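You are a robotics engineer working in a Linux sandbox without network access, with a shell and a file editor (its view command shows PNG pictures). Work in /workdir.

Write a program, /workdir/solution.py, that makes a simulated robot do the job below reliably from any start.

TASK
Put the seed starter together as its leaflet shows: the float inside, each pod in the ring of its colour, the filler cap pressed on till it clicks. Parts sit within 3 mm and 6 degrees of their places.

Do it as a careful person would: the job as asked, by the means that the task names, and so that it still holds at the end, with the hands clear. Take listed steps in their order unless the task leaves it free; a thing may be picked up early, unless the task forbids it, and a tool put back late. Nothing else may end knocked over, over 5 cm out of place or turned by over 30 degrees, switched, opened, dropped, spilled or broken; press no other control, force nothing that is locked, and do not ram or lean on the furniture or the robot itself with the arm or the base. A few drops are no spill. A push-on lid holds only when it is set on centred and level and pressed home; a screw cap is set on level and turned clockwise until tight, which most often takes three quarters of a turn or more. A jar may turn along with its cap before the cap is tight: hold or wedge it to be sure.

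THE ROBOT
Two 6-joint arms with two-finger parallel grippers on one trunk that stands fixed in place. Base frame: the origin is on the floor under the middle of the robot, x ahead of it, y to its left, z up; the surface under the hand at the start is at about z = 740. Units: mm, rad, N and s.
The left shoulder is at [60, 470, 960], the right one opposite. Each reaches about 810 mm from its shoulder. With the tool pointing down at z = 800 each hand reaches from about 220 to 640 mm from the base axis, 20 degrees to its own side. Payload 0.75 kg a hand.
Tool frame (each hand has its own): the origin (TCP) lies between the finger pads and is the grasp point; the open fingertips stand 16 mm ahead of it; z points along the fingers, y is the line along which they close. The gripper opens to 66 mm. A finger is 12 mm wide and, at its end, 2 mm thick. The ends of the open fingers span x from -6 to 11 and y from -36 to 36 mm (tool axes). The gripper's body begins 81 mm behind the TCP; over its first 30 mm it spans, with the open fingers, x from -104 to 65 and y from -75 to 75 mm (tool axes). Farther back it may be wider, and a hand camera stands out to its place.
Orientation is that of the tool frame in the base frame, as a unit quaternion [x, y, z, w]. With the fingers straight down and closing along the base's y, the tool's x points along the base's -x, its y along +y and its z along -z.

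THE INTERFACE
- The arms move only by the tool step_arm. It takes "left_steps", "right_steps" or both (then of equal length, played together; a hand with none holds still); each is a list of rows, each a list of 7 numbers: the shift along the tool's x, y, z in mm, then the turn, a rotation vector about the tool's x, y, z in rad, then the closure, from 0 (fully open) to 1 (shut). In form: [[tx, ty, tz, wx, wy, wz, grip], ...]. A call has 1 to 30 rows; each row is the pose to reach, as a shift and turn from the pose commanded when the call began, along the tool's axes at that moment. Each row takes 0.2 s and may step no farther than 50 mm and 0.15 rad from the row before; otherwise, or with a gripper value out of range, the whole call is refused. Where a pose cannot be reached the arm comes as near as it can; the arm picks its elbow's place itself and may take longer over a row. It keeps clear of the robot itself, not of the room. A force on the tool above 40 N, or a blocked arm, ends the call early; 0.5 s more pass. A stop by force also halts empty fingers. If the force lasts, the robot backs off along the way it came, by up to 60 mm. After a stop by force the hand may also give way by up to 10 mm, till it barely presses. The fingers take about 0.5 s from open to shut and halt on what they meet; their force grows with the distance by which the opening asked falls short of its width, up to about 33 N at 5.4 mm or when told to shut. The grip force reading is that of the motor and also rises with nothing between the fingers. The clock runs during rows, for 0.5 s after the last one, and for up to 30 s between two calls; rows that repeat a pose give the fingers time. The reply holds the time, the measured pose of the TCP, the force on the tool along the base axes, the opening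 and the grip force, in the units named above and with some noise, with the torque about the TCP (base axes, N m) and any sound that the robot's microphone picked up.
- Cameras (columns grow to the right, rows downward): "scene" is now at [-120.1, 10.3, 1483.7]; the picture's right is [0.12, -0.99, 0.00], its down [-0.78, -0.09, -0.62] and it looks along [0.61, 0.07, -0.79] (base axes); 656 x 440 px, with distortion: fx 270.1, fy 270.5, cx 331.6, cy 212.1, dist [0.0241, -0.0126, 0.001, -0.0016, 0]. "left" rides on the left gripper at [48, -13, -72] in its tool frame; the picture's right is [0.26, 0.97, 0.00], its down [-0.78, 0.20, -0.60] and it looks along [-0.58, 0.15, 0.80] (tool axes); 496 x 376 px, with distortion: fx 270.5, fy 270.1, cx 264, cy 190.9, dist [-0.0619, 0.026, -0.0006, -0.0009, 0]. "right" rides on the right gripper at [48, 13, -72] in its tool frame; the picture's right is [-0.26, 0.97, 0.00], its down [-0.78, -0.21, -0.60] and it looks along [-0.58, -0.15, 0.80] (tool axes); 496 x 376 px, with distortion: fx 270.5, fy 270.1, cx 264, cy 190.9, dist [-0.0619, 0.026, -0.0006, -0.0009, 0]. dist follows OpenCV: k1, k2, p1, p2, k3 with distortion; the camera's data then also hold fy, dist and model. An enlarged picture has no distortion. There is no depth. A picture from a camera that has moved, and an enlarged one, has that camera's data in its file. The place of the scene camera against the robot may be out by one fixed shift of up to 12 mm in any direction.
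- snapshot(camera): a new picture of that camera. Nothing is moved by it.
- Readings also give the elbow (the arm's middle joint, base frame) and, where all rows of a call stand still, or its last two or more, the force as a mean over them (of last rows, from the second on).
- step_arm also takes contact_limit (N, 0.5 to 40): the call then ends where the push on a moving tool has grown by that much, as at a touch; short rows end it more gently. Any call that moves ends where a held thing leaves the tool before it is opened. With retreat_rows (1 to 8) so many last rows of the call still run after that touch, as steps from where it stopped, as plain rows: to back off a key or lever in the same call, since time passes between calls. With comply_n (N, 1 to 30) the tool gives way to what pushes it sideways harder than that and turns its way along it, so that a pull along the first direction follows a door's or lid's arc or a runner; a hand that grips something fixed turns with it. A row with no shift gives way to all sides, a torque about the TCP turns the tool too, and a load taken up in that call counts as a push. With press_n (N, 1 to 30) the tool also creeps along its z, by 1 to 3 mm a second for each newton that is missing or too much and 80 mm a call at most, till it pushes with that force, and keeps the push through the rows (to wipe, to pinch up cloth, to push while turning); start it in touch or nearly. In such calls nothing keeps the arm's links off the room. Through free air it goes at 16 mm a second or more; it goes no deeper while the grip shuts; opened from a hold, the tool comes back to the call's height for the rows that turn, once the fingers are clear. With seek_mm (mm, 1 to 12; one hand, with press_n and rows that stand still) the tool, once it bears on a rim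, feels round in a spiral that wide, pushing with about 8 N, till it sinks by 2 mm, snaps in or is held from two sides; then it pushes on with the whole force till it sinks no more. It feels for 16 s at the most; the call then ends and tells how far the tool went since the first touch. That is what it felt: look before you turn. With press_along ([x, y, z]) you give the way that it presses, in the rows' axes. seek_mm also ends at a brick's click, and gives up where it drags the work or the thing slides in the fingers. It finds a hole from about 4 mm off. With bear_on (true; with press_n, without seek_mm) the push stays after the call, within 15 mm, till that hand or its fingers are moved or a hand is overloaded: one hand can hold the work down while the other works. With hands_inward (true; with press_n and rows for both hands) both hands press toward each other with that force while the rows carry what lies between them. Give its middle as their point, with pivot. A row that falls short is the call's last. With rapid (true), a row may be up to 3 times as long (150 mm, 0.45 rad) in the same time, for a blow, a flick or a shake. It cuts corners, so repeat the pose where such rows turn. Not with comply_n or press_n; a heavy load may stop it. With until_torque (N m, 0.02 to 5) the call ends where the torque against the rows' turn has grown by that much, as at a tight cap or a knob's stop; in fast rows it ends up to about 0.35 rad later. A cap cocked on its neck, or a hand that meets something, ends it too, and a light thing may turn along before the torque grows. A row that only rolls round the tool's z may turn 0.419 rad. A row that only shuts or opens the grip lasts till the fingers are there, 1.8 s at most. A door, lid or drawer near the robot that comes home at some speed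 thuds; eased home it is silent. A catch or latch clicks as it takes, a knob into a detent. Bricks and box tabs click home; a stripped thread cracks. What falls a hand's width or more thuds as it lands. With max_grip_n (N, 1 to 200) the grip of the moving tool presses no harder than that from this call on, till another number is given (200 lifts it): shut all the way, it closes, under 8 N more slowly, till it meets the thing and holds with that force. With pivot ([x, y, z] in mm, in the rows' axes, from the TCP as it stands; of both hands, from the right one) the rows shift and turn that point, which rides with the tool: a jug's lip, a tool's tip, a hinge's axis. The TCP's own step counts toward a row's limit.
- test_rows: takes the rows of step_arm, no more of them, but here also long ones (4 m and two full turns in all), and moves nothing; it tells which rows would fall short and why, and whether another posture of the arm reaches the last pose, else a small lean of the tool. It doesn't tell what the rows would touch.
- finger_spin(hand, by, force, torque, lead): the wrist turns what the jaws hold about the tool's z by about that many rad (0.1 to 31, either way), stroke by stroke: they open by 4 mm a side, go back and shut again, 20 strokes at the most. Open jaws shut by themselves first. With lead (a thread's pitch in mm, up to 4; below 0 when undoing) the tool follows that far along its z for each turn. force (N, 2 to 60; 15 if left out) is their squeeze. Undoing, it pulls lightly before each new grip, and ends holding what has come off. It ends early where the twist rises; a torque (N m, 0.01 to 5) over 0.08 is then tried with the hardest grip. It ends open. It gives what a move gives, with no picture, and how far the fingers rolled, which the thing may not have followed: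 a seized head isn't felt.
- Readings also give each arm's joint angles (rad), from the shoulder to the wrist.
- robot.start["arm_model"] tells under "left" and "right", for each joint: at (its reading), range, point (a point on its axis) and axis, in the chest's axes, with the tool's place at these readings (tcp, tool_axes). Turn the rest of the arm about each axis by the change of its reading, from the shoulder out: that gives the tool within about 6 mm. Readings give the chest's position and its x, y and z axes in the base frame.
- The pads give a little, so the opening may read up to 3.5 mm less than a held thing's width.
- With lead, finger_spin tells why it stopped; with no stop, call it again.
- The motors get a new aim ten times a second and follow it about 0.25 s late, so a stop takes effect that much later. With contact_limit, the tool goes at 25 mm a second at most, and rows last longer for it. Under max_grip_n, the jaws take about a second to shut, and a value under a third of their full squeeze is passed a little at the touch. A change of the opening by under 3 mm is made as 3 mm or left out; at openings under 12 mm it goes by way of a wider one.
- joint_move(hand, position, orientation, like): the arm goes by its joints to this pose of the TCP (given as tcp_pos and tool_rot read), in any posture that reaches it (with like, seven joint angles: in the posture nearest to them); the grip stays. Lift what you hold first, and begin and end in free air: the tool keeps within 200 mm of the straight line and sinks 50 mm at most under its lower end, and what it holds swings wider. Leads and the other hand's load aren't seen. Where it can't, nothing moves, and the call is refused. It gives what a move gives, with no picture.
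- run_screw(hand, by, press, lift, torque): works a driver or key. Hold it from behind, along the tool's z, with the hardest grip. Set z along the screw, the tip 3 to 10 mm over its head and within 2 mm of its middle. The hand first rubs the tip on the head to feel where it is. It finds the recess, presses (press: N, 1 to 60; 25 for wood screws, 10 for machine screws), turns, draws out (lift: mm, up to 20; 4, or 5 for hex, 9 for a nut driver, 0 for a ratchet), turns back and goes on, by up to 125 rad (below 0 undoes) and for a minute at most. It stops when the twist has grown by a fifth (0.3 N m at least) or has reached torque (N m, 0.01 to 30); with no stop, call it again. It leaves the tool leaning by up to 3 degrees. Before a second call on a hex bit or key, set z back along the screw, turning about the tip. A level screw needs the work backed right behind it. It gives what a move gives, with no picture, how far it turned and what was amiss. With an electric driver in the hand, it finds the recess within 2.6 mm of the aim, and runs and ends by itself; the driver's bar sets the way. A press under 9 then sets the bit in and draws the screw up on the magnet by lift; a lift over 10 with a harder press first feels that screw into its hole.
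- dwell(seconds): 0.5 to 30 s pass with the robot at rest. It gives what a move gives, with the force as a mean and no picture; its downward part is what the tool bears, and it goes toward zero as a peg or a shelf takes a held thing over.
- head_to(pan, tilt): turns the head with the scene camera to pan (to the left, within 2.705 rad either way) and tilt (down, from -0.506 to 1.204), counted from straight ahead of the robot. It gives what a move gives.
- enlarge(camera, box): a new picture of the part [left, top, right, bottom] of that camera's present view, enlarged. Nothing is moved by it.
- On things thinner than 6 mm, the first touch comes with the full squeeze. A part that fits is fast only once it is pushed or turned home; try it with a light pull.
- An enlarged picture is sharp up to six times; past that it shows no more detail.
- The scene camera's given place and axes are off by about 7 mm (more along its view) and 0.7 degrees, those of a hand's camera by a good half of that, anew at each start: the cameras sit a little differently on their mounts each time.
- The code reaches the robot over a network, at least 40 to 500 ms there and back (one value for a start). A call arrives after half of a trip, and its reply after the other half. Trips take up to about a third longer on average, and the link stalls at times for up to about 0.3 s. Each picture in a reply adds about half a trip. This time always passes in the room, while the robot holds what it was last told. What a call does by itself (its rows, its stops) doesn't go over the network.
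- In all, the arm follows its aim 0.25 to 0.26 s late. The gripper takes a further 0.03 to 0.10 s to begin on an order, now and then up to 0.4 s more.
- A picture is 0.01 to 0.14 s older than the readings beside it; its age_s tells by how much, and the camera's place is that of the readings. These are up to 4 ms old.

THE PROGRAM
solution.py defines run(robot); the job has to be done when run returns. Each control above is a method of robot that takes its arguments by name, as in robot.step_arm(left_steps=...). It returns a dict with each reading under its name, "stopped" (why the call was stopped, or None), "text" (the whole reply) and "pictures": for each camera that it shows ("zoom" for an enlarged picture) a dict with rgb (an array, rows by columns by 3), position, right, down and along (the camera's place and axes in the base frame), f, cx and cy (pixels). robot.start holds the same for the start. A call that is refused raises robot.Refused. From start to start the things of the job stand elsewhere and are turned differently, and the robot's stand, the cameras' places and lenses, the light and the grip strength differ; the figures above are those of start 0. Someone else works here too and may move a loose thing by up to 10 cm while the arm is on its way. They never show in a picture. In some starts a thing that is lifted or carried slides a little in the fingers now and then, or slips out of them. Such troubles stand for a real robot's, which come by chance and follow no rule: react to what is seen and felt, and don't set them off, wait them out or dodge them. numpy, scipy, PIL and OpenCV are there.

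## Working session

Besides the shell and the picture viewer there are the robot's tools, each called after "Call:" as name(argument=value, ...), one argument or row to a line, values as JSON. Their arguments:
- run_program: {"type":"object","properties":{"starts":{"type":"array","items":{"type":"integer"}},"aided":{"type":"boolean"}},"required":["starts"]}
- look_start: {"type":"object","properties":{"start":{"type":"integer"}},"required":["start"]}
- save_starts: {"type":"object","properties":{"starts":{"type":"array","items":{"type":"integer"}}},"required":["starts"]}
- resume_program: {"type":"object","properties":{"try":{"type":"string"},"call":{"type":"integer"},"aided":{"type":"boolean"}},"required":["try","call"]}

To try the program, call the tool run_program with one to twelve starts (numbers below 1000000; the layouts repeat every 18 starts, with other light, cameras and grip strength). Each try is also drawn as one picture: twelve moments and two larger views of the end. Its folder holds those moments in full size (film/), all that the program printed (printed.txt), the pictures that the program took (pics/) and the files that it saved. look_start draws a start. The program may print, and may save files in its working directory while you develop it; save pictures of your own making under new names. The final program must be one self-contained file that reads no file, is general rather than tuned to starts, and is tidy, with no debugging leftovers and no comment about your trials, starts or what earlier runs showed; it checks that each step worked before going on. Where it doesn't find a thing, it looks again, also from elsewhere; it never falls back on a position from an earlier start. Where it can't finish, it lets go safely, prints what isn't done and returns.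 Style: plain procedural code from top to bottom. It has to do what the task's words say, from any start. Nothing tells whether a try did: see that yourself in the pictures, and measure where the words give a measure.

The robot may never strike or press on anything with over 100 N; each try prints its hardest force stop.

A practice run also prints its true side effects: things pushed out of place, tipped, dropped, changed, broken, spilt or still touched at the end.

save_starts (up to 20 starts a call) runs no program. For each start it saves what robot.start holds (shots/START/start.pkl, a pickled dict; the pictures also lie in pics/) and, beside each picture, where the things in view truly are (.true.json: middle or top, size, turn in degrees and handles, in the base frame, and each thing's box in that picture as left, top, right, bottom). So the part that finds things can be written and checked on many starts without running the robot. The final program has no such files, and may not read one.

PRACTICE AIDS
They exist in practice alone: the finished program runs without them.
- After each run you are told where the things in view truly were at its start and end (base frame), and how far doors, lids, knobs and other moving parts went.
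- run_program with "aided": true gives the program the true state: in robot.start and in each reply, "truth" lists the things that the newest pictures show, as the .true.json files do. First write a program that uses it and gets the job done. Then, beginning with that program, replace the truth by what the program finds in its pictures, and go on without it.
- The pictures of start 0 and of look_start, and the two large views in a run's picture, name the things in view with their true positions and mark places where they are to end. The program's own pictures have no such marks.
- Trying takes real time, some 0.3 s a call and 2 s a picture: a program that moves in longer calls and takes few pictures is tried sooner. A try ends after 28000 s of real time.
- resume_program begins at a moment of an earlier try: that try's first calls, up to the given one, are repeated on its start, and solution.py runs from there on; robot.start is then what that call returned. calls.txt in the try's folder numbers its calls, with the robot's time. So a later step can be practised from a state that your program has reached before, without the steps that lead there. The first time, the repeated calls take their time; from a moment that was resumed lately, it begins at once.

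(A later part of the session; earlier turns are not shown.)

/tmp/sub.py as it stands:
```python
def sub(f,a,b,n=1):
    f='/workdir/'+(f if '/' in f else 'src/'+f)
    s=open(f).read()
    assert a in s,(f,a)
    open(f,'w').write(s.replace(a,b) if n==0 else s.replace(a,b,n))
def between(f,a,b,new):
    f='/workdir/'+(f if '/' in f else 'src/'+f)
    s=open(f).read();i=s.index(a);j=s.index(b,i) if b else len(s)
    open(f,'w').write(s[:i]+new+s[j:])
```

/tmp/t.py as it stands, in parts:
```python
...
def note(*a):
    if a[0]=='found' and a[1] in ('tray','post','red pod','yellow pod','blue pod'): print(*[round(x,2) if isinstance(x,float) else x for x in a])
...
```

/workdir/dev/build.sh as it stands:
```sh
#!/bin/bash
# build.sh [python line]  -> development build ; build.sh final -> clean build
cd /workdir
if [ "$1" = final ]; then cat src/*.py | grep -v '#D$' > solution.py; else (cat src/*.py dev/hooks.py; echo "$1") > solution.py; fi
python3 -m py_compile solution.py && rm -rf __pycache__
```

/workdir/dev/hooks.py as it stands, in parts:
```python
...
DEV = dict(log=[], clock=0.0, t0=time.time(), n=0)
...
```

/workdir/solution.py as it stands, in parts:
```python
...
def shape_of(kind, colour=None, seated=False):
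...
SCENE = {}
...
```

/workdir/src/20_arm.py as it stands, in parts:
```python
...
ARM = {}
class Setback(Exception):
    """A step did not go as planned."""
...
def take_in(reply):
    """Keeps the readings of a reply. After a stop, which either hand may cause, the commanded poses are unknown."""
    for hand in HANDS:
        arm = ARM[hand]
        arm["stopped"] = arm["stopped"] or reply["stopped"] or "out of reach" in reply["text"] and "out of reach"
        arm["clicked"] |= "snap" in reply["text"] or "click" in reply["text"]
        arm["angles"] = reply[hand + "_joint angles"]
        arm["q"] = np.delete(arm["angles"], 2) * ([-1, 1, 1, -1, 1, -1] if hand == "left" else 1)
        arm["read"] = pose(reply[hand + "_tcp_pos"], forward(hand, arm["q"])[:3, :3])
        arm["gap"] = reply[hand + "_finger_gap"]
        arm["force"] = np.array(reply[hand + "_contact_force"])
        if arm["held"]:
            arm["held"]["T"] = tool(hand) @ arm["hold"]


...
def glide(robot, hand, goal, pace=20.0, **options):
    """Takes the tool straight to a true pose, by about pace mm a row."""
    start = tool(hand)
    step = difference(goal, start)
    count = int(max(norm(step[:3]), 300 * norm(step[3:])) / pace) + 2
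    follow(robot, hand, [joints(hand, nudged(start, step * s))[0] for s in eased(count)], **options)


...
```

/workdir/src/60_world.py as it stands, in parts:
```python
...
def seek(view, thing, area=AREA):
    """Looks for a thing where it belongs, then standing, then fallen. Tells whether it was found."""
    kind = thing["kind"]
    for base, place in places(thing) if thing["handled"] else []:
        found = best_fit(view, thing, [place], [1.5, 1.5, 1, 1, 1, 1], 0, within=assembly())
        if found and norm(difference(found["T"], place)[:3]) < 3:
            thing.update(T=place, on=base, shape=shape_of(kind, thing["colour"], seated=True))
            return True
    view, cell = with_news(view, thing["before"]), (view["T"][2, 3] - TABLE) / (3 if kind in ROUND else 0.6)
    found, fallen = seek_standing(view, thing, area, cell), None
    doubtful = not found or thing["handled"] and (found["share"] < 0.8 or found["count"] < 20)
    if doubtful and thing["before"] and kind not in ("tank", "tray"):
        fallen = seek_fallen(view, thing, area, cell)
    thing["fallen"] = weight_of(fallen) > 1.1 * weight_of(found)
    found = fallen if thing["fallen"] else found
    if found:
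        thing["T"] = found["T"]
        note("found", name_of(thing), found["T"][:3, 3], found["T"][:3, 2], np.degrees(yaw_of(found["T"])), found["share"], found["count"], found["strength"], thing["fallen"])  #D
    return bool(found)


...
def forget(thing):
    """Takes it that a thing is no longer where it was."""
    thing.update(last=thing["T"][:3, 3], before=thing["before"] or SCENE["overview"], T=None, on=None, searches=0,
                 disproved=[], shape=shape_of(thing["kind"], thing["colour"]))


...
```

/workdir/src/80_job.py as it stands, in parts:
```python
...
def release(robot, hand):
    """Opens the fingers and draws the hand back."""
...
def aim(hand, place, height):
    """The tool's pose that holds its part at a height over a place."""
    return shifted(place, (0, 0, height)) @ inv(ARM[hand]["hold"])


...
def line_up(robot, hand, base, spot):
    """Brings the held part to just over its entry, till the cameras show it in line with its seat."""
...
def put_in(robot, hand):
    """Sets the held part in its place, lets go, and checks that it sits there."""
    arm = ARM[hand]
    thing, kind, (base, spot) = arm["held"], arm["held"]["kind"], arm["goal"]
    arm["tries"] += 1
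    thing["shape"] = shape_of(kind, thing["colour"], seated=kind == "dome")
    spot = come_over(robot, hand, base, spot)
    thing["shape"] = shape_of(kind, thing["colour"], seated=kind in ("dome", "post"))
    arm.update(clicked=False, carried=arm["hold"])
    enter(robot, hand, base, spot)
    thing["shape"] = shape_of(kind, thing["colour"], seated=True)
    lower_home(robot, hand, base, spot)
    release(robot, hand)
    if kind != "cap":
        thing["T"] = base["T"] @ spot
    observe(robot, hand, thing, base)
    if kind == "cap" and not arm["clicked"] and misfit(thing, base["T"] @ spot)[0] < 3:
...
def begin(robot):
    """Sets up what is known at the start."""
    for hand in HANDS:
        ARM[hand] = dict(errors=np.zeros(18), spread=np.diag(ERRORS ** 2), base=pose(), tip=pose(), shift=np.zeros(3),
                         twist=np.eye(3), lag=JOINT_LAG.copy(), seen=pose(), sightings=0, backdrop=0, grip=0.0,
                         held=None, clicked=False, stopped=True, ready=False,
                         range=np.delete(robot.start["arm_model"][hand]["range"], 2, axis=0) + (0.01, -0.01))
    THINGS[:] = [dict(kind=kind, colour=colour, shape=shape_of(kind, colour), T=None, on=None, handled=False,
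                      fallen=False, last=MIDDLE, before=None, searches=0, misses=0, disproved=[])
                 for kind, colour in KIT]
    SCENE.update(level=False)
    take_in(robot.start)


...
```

```bash
cd /workdir && python3 - <<'E'
import sys; sys.path.insert(0,'/tmp')
from sub import sub
sub('20_arm.py','''        arm["clicked"] |= "snap" in reply["text"] or "click" in reply["text"]
''','')
sub('20_arm.py','''the commanded poses are unknown."""
''','''the commanded poses are unknown."""
    SCENE["clicked"] |= "snap" in reply["text"] or "click" in reply["text"]
''')
sub('80_job.py','''    arm["tries"] += 1
''','''    arm["tries"] += 1
    if kind == "cap":
        SCENE["clicked"] = False
''')
sub('80_job.py','arm.update(clicked=False, carried=arm["hold"])','arm["carried"] = arm["hold"]')
sub('80_job.py','arm["clicked"]','SCENE["clicked"]',0)
sub('80_job.py','held=None, clicked=False, stopped=True','held=None, stopped=True')
sub('80_job.py','SCENE.update(level=False)','SCENE.update(level=False, clicked=False)')
sub('60_world.py','''            thing.update(T=place, on=base, shape=shape_of(kind, thing["colour"], seated=True))
''','''            loose = kind == "cap" and not SCENE["clicked"]
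            thing.update(T=place, on=None if loose else base, shape=shape_of(kind, thing["colour"], seated=True))
''')
E
diff -r /tmp/src_037 src
cat > dev/h_cap.py <<'E'
DEV["limit"] = dict(pod=1, dome=0, post=0, lamp=0)
_enter = enter


def enter(robot, hand, base, spot):
    arm = ARM[hand]
    thing = arm["held"]
    if thing["kind"] == "cap" and not DEV.get("cap dropped"):
        DEV["cap dropped"] = True
        line_up(robot, hand, base, spot)
        height = (16, 10, 6)[int(abs(robot.start["left_tcp_pos"][0]) * 10) % 3]
        glide(robot, hand, aim(hand, base["T"] @ spot, height), 4, push=0)
        release(robot, hand)
        forget(thing)
        note("DROPPED cap", height)
        raise Setback("cap let go on purpose")
    return _enter(robot, hand, base, spot)
E
dev/build.sh "$(cat dev/h_cap.py)" && tail -5 solution.py
```

```text
diff -r /tmp/src_037/20_arm.py src/20_arm.py
126a127
>     SCENE["clicked"] |= "snap" in reply["text"] or "click" in reply["text"]
130d130
<         arm["clicked"] |= "snap" in reply["text"] or "click" in reply["text"]
diff -r /tmp/src_037/60_world.py src/60_world.py
345c345,346
<             thing.update(T=place, on=base, shape=shape_of(kind, thing["colour"], seated=True))
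---
>             loose = kind == "cap" and not SCENE["clicked"]
>             thing.update(T=place, on=None if loose else base, shape=shape_of(kind, thing["colour"], seated=True))
diff -r /tmp/src_037/80_job.py src/80_job.py
295a296,297
>     if kind == "cap":
>         SCENE["clicked"] = False
299c301
<     arm.update(clicked=False, carried=arm["hold"])
---
>     arm["carried"] = arm["hold"]
307c309
<     if kind == "cap" and not arm["clicked"] and misfit(thing, base["T"] @ spot)[0] < 3:
---
>     if kind == "cap" and not SCENE["clicked"] and misfit(thing, base["T"] @ spot)[0] < 3:
309c311
<         thing["T"] = base["T"] @ spot if arm["clicked"] else thing["T"]
---
>         thing["T"] = base["T"] @ spot if SCENE["clicked"] else thing["T"]
316c318
<     if not arm["clicked"] if kind == "cap" else aside > 3 or height > 2.8 or turn > 5.5:
---
>     if not SCENE["clicked"] if kind == "cap" else aside > 3 or height > 2.8 or turn > 5.5:
332c334
<         if not arm["clicked"]:
---
>         if not SCENE["clicked"]:
334c336
<             note("press", force, difference(tool(hand), touch) / DEGREES, arm["force"], arm["clicked"])  #D
---
>             note("press", force, difference(tool(hand), touch) / DEGREES, arm["force"], SCENE["clicked"])  #D
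551c553
<                          held=None, clicked=False, stopped=True, ready=False,
---
>                          held=None, stopped=True, ready=False,
556c558
<     SCENE.update(level=False)
---
>     SCENE.update(level=False, clicked=False)
        release(robot, hand)
        forget(thing)
        note("DROPPED cap", height)
        raise Setback("cap let go on purpose")
    return _enter(robot, hand, base, spot)
```

Call:
run_program(
  starts=[111,112,113,114,115,116],
)

```text
start 111: the program ran to its end; ended at 267 s after 253 calls; force stops 0; side effects: none; picture: runs/038_start111/film.png
truly, at the start (base frame, mm): seed starter tank middle [538.0, 21.0, 782.0], turned -100.0 degrees; level float middle [516.0, -430.0, 790.0], turned -67.0 degrees; grow deck middle [406.0, 370.0, 754.0], turned -73.0 degrees; red seed pod middle [677.0, -267.0, 785.0], turned -91.0 degrees; pod dome middle [337.0, -78.0, 755.0], turned -71.0 degrees; blue seed pod middle [608.0, -333.0, 785.0], turned -91.0 degrees; pod dome middle [360.0, -181.0, 755.0], turned -64.0 degrees; yellow seed pod middle [678.0, -199.0, 785.0], turned -91.0 degrees; pod dome middle [388.0, -302.0, 755.0], turned -75.0 degrees; yellow seed pod middle [609.0, -265.0, 785.0], turned -91.0 degrees; pod dome middle [483.0, -197.0, 755.0], turned -92.0 degrees; red seed pod middle [610.0, -197.0, 785.0], turned -91.0 degrees; pod dome middle [484.0, -269.0, 755.0], turned -86.0 degrees; blue seed pod middle [676.0, -335.0, 785.0], turned -91.0 degrees; pod dome middle [515.0, -335.0, 755.0], turned -72.0 degrees; lamp post middle [661.0, -398.0, 847.0], turned -91.0 degrees
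truly, at the end (base frame, mm): seed starter tank middle [340.0, 17.0, 782.0], turned -90.0 degrees; level float middle [362.0, -83.0, 798.0], turned -25.0 degrees; grow deck middle [321.0, 16.0, 831.0], turned -90.0 degrees; red seed pod middle [677.0, -266.0, 785.0], turned -91.0 degrees; pod dome middle [436.0, -364.0, 755.0], turned -111.0 degrees; blue seed pod middle [608.0, -333.0, 785.0], turned -91.0 degrees; pod dome middle [360.0, -181.0, 755.0], turned -64.0 degrees; yellow seed pod middle [678.0, -198.0, 785.0], turned -91.0 degrees; pod dome middle [388.0, -302.0, 755.0], turned -75.0 degrees; yellow seed pod middle [609.0, -265.0, 785.0], turned -91.0 degrees; pod dome middle [483.0, -197.0, 755.0], turned -92.0 degrees; red seed pod middle [362.0, 119.0, 816.0], turned -29.0 degrees; pod dome middle [484.0, -269.0, 755.0], turned -86.0 degrees; blue seed pod middle [676.0, -334.0, 785.0], turned -91.0 degrees; pod dome middle [515.0, -335.0, 755.0], turned -72.0 degrees; lamp post middle [661.0, -398.0, 847.0], turned -91.0 degrees
Setback: the deck is not where it was
Setback: cap let go on purpose
Done.

start 112: the program ran to its end; ended at 241 s after 225 calls; force stops 0; side effects: none; picture: runs/038_start112/film.png
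truly, at the start (base frame, mm): seed starter tank middle [497.0, 13.0, 782.0], turned -87.0 degrees; level float middle [532.0, -433.0, 790.0], turned -97.0 degrees; grow deck middle [466.0, 345.0, 754.0], turned -78.0 degrees; red seed pod middle [667.0, -302.0, 785.0], turned -92.0 degrees; pod dome middle [391.0, -197.0, 755.0], turned -81.0 degrees; blue seed pod middle [597.0, -368.0, 785.0], turned -92.0 degrees; pod dome middle [456.0, -213.0, 755.0], turned -89.0 degrees; yellow seed pod middle [669.0, -234.0, 785.0], turned -92.0 degrees; pod dome middle [414.0, -329.0, 755.0], turned -62.0 degrees; yellow seed pod middle [599.0, -300.0, 785.0], turned -92.0 degrees; pod dome middle [520.0, -184.0, 755.0], turned -95.0 degrees; red seed pod middle [601.0, -232.0, 785.0], turned -92.0 degrees; pod dome middle [519.0, -252.0, 755.0], turned -100.0 degrees; blue seed pod middle [665.0, -370.0, 785.0], turned -92.0 degrees; pod dome middle [515.0, -353.0, 755.0], turned -82.0 degrees; lamp post middle [649.0, -434.0, 847.0], turned -92.0 degrees
truly, at the end (base frame, mm): seed starter tank middle [326.0, 29.0, 782.0], turned -88.0 degrees; level float middle [350.0, -71.0, 798.0], turned 127.0 degrees; grow deck middle [307.0, 28.0, 831.0], turned -88.0 degrees; red seed pod middle [667.0, -302.0, 785.0], turned -92.0 degrees; pod dome middle [391.0, -197.0, 755.0], turned -81.0 degrees; blue seed pod middle [597.0, -368.0, 785.0], turned -92.0 degrees; pod dome middle [456.0, -213.0, 755.0], turned -89.0 degrees; yellow seed pod middle [669.0, -234.0, 785.0], turned -92.0 degrees; pod dome middle [414.0, -329.0, 755.0], turned -62.0 degrees; yellow seed pod middle [599.0, -300.0, 785.0], turned -92.0 degrees; pod dome middle [520.0, -184.0, 755.0], turned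 -95.0 degrees; red seed pod middle [345.0, 131.0, 816.0], turned -98.0 degrees; pod dome middle [519.0, -252.0, 755.0], turned -100.0 degrees; blue seed pod middle [665.0, -370.0, 785.0], turned -92.0 degrees; pod dome middle [515.0, -353.0, 755.0], turned -82.0 degrees; lamp post middle [649.0, -434.0, 847.0], turned -92.0 degrees
Setback: cap let go on purpose
Done.

start 113: the program ran to its end; ended at 262 s after 240 calls; force stops 0; side effects: none; picture: runs/038_start113/film.png
truly, at the start (base frame, mm): seed starter tank middle [509.0, 18.0, 782.0], turned -80.0 degrees; level float middle [489.0, -344.0, 790.0], turned -103.0 degrees; grow deck middle [475.0, 383.0, 754.0], turned -84.0 degrees; red seed pod middle [661.0, -284.0, 785.0], turned -88.0 degrees; pod dome middle [428.0, -190.0, 755.0], turned -96.0 degrees; blue seed pod middle [595.0, -355.0, 785.0], turned -88.0 degrees; pod dome middle [449.0, -256.0, 755.0], turned -100.0 degrees; yellow seed pod middle [658.0, -216.0, 785.0], turned -88.0 degrees; pod dome middle [331.0, -339.0, 755.0], turned -63.0 degrees; yellow seed pod middle [593.0, -287.0, 785.0], turned -88.0 degrees; pod dome middle [519.0, -193.0, 755.0], turned -96.0 degrees; red seed pod middle [590.0, -219.0, 785.0], turned -88.0 degrees; pod dome middle [522.0, -268.0, 755.0], turned -96.0 degrees; blue seed pod middle [663.0, -352.0, 785.0], turned -88.0 degrees; pod dome middle [428.0, -323.0, 755.0], turned -76.0 degrees; lamp post middle [652.0, -417.0, 847.0], turned -88.0 degrees
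truly, at the end (base frame, mm): seed starter tank middle [335.0, 15.0, 782.0], turned -89.0 degrees; level float middle [357.0, -85.0, 798.0], turned 99.0 degrees; grow deck middle [316.0, 15.0, 831.0], turned -89.0 degrees; red seed pod middle [660.0, -284.0, 785.0], turned -88.0 degrees; pod dome middle [428.0, -190.0, 755.0], turned -96.0 degrees; blue seed pod middle [595.0, -355.0, 785.0], turned -88.0 degrees; pod dome middle [449.0, -256.0, 755.0], turned -100.0 degrees; yellow seed pod middle [657.0, -216.0, 785.0], turned -88.0 degrees; pod dome middle [331.0, -339.0, 755.0], turned -63.0 degrees; yellow seed pod middle [592.0, -287.0, 785.0], turned -88.0 degrees; pod dome middle [519.0, -193.0, 755.0], turned -96.0 degrees; red seed pod middle [355.0, 118.0, 816.0], turned 2.0 degrees; pod dome middle [522.0, -268.0, 755.0], turned -96.0 degrees; blue seed pod middle [663.0, -352.0, 785.0], turned -88.0 degrees; pod dome middle [428.0, -323.0, 755.0], turned -76.0 degrees; lamp post middle [652.0, -417.0, 847.0], turned -88.0 degrees
Setback: cap let go on purpose
Done.

start 114: the program ran to its end; ended at 303 s after 277 calls; force stops 0; side effects: none; picture: runs/038_start114/film.png
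truly, at the start (base frame, mm): seed starter tank middle [529.0, 25.0, 782.0], turned -89.0 degrees; level float middle [531.0, -279.0, 790.0], turned -77.0 degrees; grow deck middle [430.0, 360.0, 754.0], turned -98.0 degrees; red seed pod middle [667.0, -242.0, 785.0], turned -90.0 degrees; pod dome middle [334.0, -90.0, 755.0], turned -126.0 degrees; blue seed pod middle [599.0, -310.0, 785.0], turned -90.0 degrees; pod dome middle [454.0, -269.0, 755.0], turned -92.0 degrees; yellow seed pod middle [667.0, -174.0, 785.0], turned -90.0 degrees; pod dome middle [351.0, -354.0, 755.0], turned -76.0 degrees; yellow seed pod middle [599.0, -242.0, 785.0], turned -90.0 degrees; pod dome middle [508.0, -193.0, 755.0], turned -109.0 degrees; red seed pod middle [599.0, -174.0, 785.0], turned -90.0 degrees; pod dome middle [389.0, -176.0, 755.0], turned -68.0 degrees; blue seed pod middle [667.0, -310.0, 785.0], turned -90.0 degrees; pod dome middle [520.0, -352.0, 755.0], turned -87.0 degrees; lamp post middle [653.0, -374.0, 847.0], turned -90.0 degrees
truly, at the end (base frame, mm): seed starter tank middle [337.0, 22.0, 782.0], turned -88.0 degrees; level float middle [361.0, -77.0, 798.0], turned -65.0 degrees; grow deck middle [318.0, 21.0, 831.0], turned -88.0 degrees; red seed pod middle [666.0, -242.0, 785.0], turned -90.0 degrees; pod dome middle [359.0, -259.0, 755.0], turned -147.0 degrees; blue seed pod middle [599.0, -311.0, 785.0], turned -90.0 degrees; pod dome middle [454.0, -269.0, 755.0], turned -92.0 degrees; yellow seed pod middle [666.0, -174.0, 785.0], turned -90.0 degrees; pod dome middle [351.0, -354.0, 755.0], turned -76.0 degrees; yellow seed pod middle [598.0, -243.0, 785.0], turned -90.0 degrees; pod dome middle [508.0, -193.0, 755.0],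 turned -109.0 degrees; red seed pod middle [356.0, 125.0, 816.0], turned -28.0 degrees; pod dome middle [389.0, -176.0, 755.0], turned -68.0 degrees; blue seed pod middle [667.0, -310.0, 785.0], turned -90.0 degrees; pod dome middle [520.0, -352.0, 755.0], turned -87.0 degrees; lamp post middle [653.0, -374.0, 847.0], turned -90.0 degrees
Setback: the tank is not where it was
Setback: cap let go on purpose
Done.

start 115: the program ran to its end; ended at 315 s after 254 calls; force stops 0; side effects: none; picture: runs/038_start115/film.png
truly, at the start (base frame, mm): seed starter tank middle [539.0, 35.0, 782.0], turned -89.0 degrees; level float middle [498.0, -439.0, 790.0], turned -89.0 degrees; grow deck middle [411.0, 359.0, 754.0], turned -95.0 degrees; red seed pod middle [656.0, -271.0, 785.0], turned -88.0 degrees; pod dome middle [322.0, -133.0, 755.0], turned -73.0 degrees; blue seed pod middle [591.0, -342.0, 785.0], turned -88.0 degrees; pod dome middle [371.0, -282.0, 755.0], turned -63.0 degrees; yellow seed pod middle [653.0, -204.0, 785.0], turned -88.0 degrees; pod dome middle [349.0, -204.0, 755.0], turned -114.0 degrees; yellow seed pod middle [588.0, -274.0, 785.0], turned -88.0 degrees; pod dome middle [505.0, -166.0, 755.0], turned -84.0 degrees; red seed pod middle [585.0, -206.0, 785.0], turned -88.0 degrees; pod dome middle [495.0, -258.0, 755.0], turned -67.0 degrees; blue seed pod middle [658.0, -339.0, 785.0], turned -88.0 degrees; pod dome middle [506.0, -344.0, 755.0], turned -93.0 degrees; lamp post middle [647.0, -404.0, 847.0], turned -88.0 degrees
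truly, at the end (base frame, mm): seed starter tank middle [336.0, 26.0, 782.0], turned -88.0 degrees; level float middle [360.0, -74.0, 798.0], turned 131.0 degrees; grow deck middle [317.0, 25.0, 831.0], turned -88.0 degrees; red seed pod middle [655.0, -272.0, 785.0], turned -87.0 degrees; pod dome middle [421.0, -194.0, 755.0], turned -83.0 degrees; blue seed pod middle [590.0, -343.0, 785.0], turned -87.0 degrees; pod dome middle [371.0, -282.0, 755.0], turned -63.0 degrees; yellow seed pod middle [651.0, -204.0, 785.0], turned -87.0 degrees; pod dome middle [349.0, -204.0, 755.0], turned -114.0 degrees; yellow seed pod middle [587.0, -275.0, 785.0], turned -87.0 degrees; pod dome middle [505.0, -166.0, 755.0], turned -84.0 degrees; red seed pod middle [356.0, 130.0, 816.0], turned -28.0 degrees; pod dome middle [495.0, -258.0, 755.0], turned -67.0 degrees; blue seed pod middle [658.0, -339.0, 785.0], turned -87.0 degrees; pod dome middle [506.0, -344.0, 755.0], turned -93.0 degrees; lamp post middle [647.0, -404.0, 847.0], turned -87.0 degrees
Setback: cap let go on purpose
Done.

start 116: the program ran to its end; ended at 316 s after 227 calls; force stops 0; side effects: none; picture: runs/038_start116/film.png
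truly, at the start (base frame, mm): seed starter tank middle [569.0, 34.0, 782.0], turned -95.0 degrees; level float middle [512.0, -439.0, 790.0], turned -94.0 degrees; grow deck middle [434.0, 373.0, 754.0], turned -87.0 degrees; red seed pod middle [663.0, -276.0, 785.0], turned -87.0 degrees; pod dome middle [358.0, -180.0, 755.0], turned -104.0 degrees; blue seed pod middle [599.0, -348.0, 785.0], turned -87.0 degrees; pod dome middle [425.0, -252.0, 755.0], turned -120.0 degrees; yellow seed pod middle [659.0, -209.0, 785.0], turned -87.0 degrees; pod dome middle [342.0, -306.0, 755.0], turned -97.0 degrees; yellow seed pod middle [595.0, -280.0, 785.0], turned -87.0 degrees; pod dome middle [471.0, -164.0, 755.0], turned -59.0 degrees; red seed pod middle [591.0, -212.0, 785.0], turned -87.0 degrees; pod dome middle [509.0, -253.0, 755.0], turned -109.0 degrees; blue seed pod middle [666.0, -344.0, 785.0], turned -87.0 degrees; pod dome middle [445.0, -335.0, 755.0], turned -88.0 degrees; lamp post middle [656.0, -409.0, 847.0], turned -87.0 degrees
truly, at the end (base frame, mm): seed starter tank middle [340.0, 26.0, 782.0], turned -89.0 degrees; level float middle [363.0, -74.0, 798.0], turned 137.0 degrees; grow deck middle [320.0, 25.0, 831.0], turned -89.0 degrees; red seed pod middle [662.0, -277.0, 785.0], turned -87.0 degrees; pod dome middle [358.0, -180.0, 755.0], turned -104.0 degrees; blue seed pod middle [598.0, -348.0, 785.0], turned -87.0 degrees; pod dome middle [425.0, -252.0, 755.0], turned -120.0 degrees; yellow seed pod middle [658.0, -209.0, 785.0], turned -87.0 degrees; pod dome middle [342.0, -306.0, 755.0], turned -97.0 degrees; yellow seed pod middle [594.0, -281.0, 785.0], turned -87.0 degrees; pod dome middle [471.0, -164.0, 755.0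], turned -59.0 degrees; red seed pod middle [360.0, 128.0, 816.0], turned -29.0 degrees; pod dome middle [509.0, -253.0, 755.0], turned -109.0 degrees; blue seed pod middle [666.0, -344.0, 785.0], turned -87.0 degrees; pod dome middle [445.0, -335.0, 755.0], turned -88.0 degrees; lamp post middle [656.0, -409.0, 847.0], turned -87.0 degrees
Setback: cap let go on purpose
Done.
```

```bash
cd /workdir && for d in runs/038_*; do echo "== $d"; sed -n '/DROPPED cap/,$p' $d/notes.txt | grep -i "DROPPED\|heard\|press\|\] left \|plan\|take\|Setback\|fallen" | cut -c1-170 | head -14; done
```

```text
== runs/038_start111
[172 192s] DROPPED cap 16
[172 192s] SETBACK cap let go on purpose
[179 195s] plan cap [286.1 -81.1 823.3] [286.1 -81.1 823.3] 9.60 right 0 0.00
[208 226s] press 8 [-0.4 -0.6 -1.9 -0.1 0.0 0.1] [-1.0 0.2 16.9] False
[209 227s] press 12 [-0.5 -0.5 -2.1 -0.2 -0.1 0.3] [-1.6 0.0 19.6] False
[210 228s] press 16 [-0.5 -0.7 -2.0 -0.2 -0.1 0.3] [-5.0 -6.8 19.9] False
[211 229s] !! step_arm None (heard: snap)
[211 229s] press 20 [-1.1 -1.1 -2.9 -0.4 0.1 0.3] [-1.7 -1.0 27.2] True
[215 232s] left 0.24 -0.10 0.70 [0.2 -0.1 -0.1 0.4 0.6 -0.0]
[222 236s] plan red pod [612.6 -192.1 746.4] [359.9 122.4 776.8] 6.02 right 0 35.00
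[246 262s] left 1.22 -0.42 0.50 [-0.9 -1.0 -0.4 -0.4 0.3 0.1]
== runs/038_start112
[148 167s] DROPPED cap 16
[148 167s] SETBACK cap let go on purpose
[155 171s] plan cap [290.1 -78.8 822.7] [290.1 -78.8 822.7] 9.60 right 0 0.00
[183 201s] !! step_arm None (heard: snap)
[183 201s] press 8 [-0.2 -1.3 -1.9 -0.0 0.1 0.2] [-1.1 -3.5 17.4] True
[187 204s] left 0.23 0.09 0.68 [0.2 -0.0 0.1 0.1 0.7 -0.1]
[194 208s] plan red pod [615.9 -240.2 746.5] [361.1 126.1 776.5] 5.52 right 0 35.00
[218 235s] left 0.54 -0.43 0.37 [-0.4 -0.4 -0.4 0.1 0.3 0.0]
== runs/038_start113
[162 181s] DROPPED cap 16
[162 181s] SETBACK cap let go on purpose
[169 185s] plan cap [284.8 -78.4 822.1] [284.8 -78.4 822.1] 9.60 right 0 0.00
[197 219s] !! step_arm None (heard: snap)
[201 222s] left 0.24 0.02 0.59 [0.2 -0.1 0.0 0.2 0.6 0.3]
[208 227s] plan red pod [594.7 -207.8 746.6] [355.2 127.4 776.1] 6.13 right 0 35.00
[233 256s] left 1.42 -0.41 0.72 [-1.1 -1.1 -0.4 -0.5 0.5 0.0]
== runs/038_start114
[167 192s] DROPPED cap 16
[167 192s] SETBACK cap let go on purpose
[174 196s] fallen? ([290.2 -77.8 826.2] 1.00 41 1.00)
[175 196s] plan cap [290.6 -77.8 825.6] [289.1 -77.6 823.3] 9.20 right 0 10.00
[230 258s] press 8 [-0.1 0.8 -1.1 0.3 0.2 -0.5] [-1.5 -5.8 11.8] False
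[231 260s] !! step_arm None (heard: snap)
[231 260s] press 12 [0.9 0.1 -1.6 0.3 0.2 -0.2] [-0.3 -0.2 20.4] True
[235 263s] left 0.36 0.13 0.37 [0.3 -0.2 0.1 0.1 0.4 0.2]
[242 267s] plan red pod [600.7 -175.1 746.3] [358.9 125.7 776.4] 4.98 right 0 35.00
[270 297s] left 0.88 -0.30 0.55 [-0.8 -0.5 -0.3 -0.4 0.4 0.1]
== runs/038_start115
[165 220s] DROPPED cap 10
[165 220s] SETBACK cap let go on purpose
[172 224s] plan cap [284.7 -82.9 822.5] [284.7 -82.9 822.5] 9.60 right 0 0.00
[210 267s] press 8 [-0.4 -2.0 -1.5 -0.2 -0.0 0.0] [-3.9 -6.5 13.3] False
[211 268s] !! step_arm None (heard: snap)
[211 268s] press 12 [-0.3 -1.7 -2.4 -0.5 0.0 0.1] [-4.8 -9.5 19.9] True
[215 271s] left 0.20 0.07 0.66 [0.2 -0.0 0.1 0.3 0.6 -0.3]
[222 276s] plan red pod [585.2 -215.4 746.3] [357.9 123.5 776.4] 5.44 right 0 35.00
[247 308s] left 0.24 -0.48 0.54 [0.1 0.1 -0.5 -0.1 0.5 -0.1]
== runs/038_start116
[141 212s] DROPPED cap 16
[141 212s] SETBACK cap let go on purpose
[148 216s] plan cap [286.4 -79.2 823.0] [286.4 -79.2 823.0] 9.60 right 0 0.00
[176 256s] press 8 [1.0 -1.0 -1.7 -0.1 -0.1 0.0] [-1.1 -2.1 16.5] False
[177 257s] !! step_arm None (heard: snap)
[177 257s] press 12 [0.6 -1.5 -2.6 -0.2 -0.1 0.0] [-0.4 -1.0 19.0] True
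[181 260s] left 0.17 0.11 0.75 [0.2 -0.0 0.1 0.2 0.7 -0.0]
[188 266s] plan red pod [591.2 -216.4 746.8] [360.4 125.1 776.8] 5.33 right 0 35.00
[220 307s] left 0.87 -0.27 0.37 [-0.5 -0.8 -0.3 -0.1 0.4 0.0]
```

```bash
cd /workdir && dev/build.sh final && cp solution.py /tmp/final_039.py && rm -rf /tmp/src_039 && cp -r src /tmp/src_039 && md5sum solution.py && diff /tmp/final_037.py solution.py | grep -c '^[<>]'; grep -n 'note(\|DEV\|#D\|pickle\|open(\|truth' solution.py; awk 'length>120' solution.py | wc -l
```

```text
5c451d48693a65317007436d5da55265  solution.py
21
0
```

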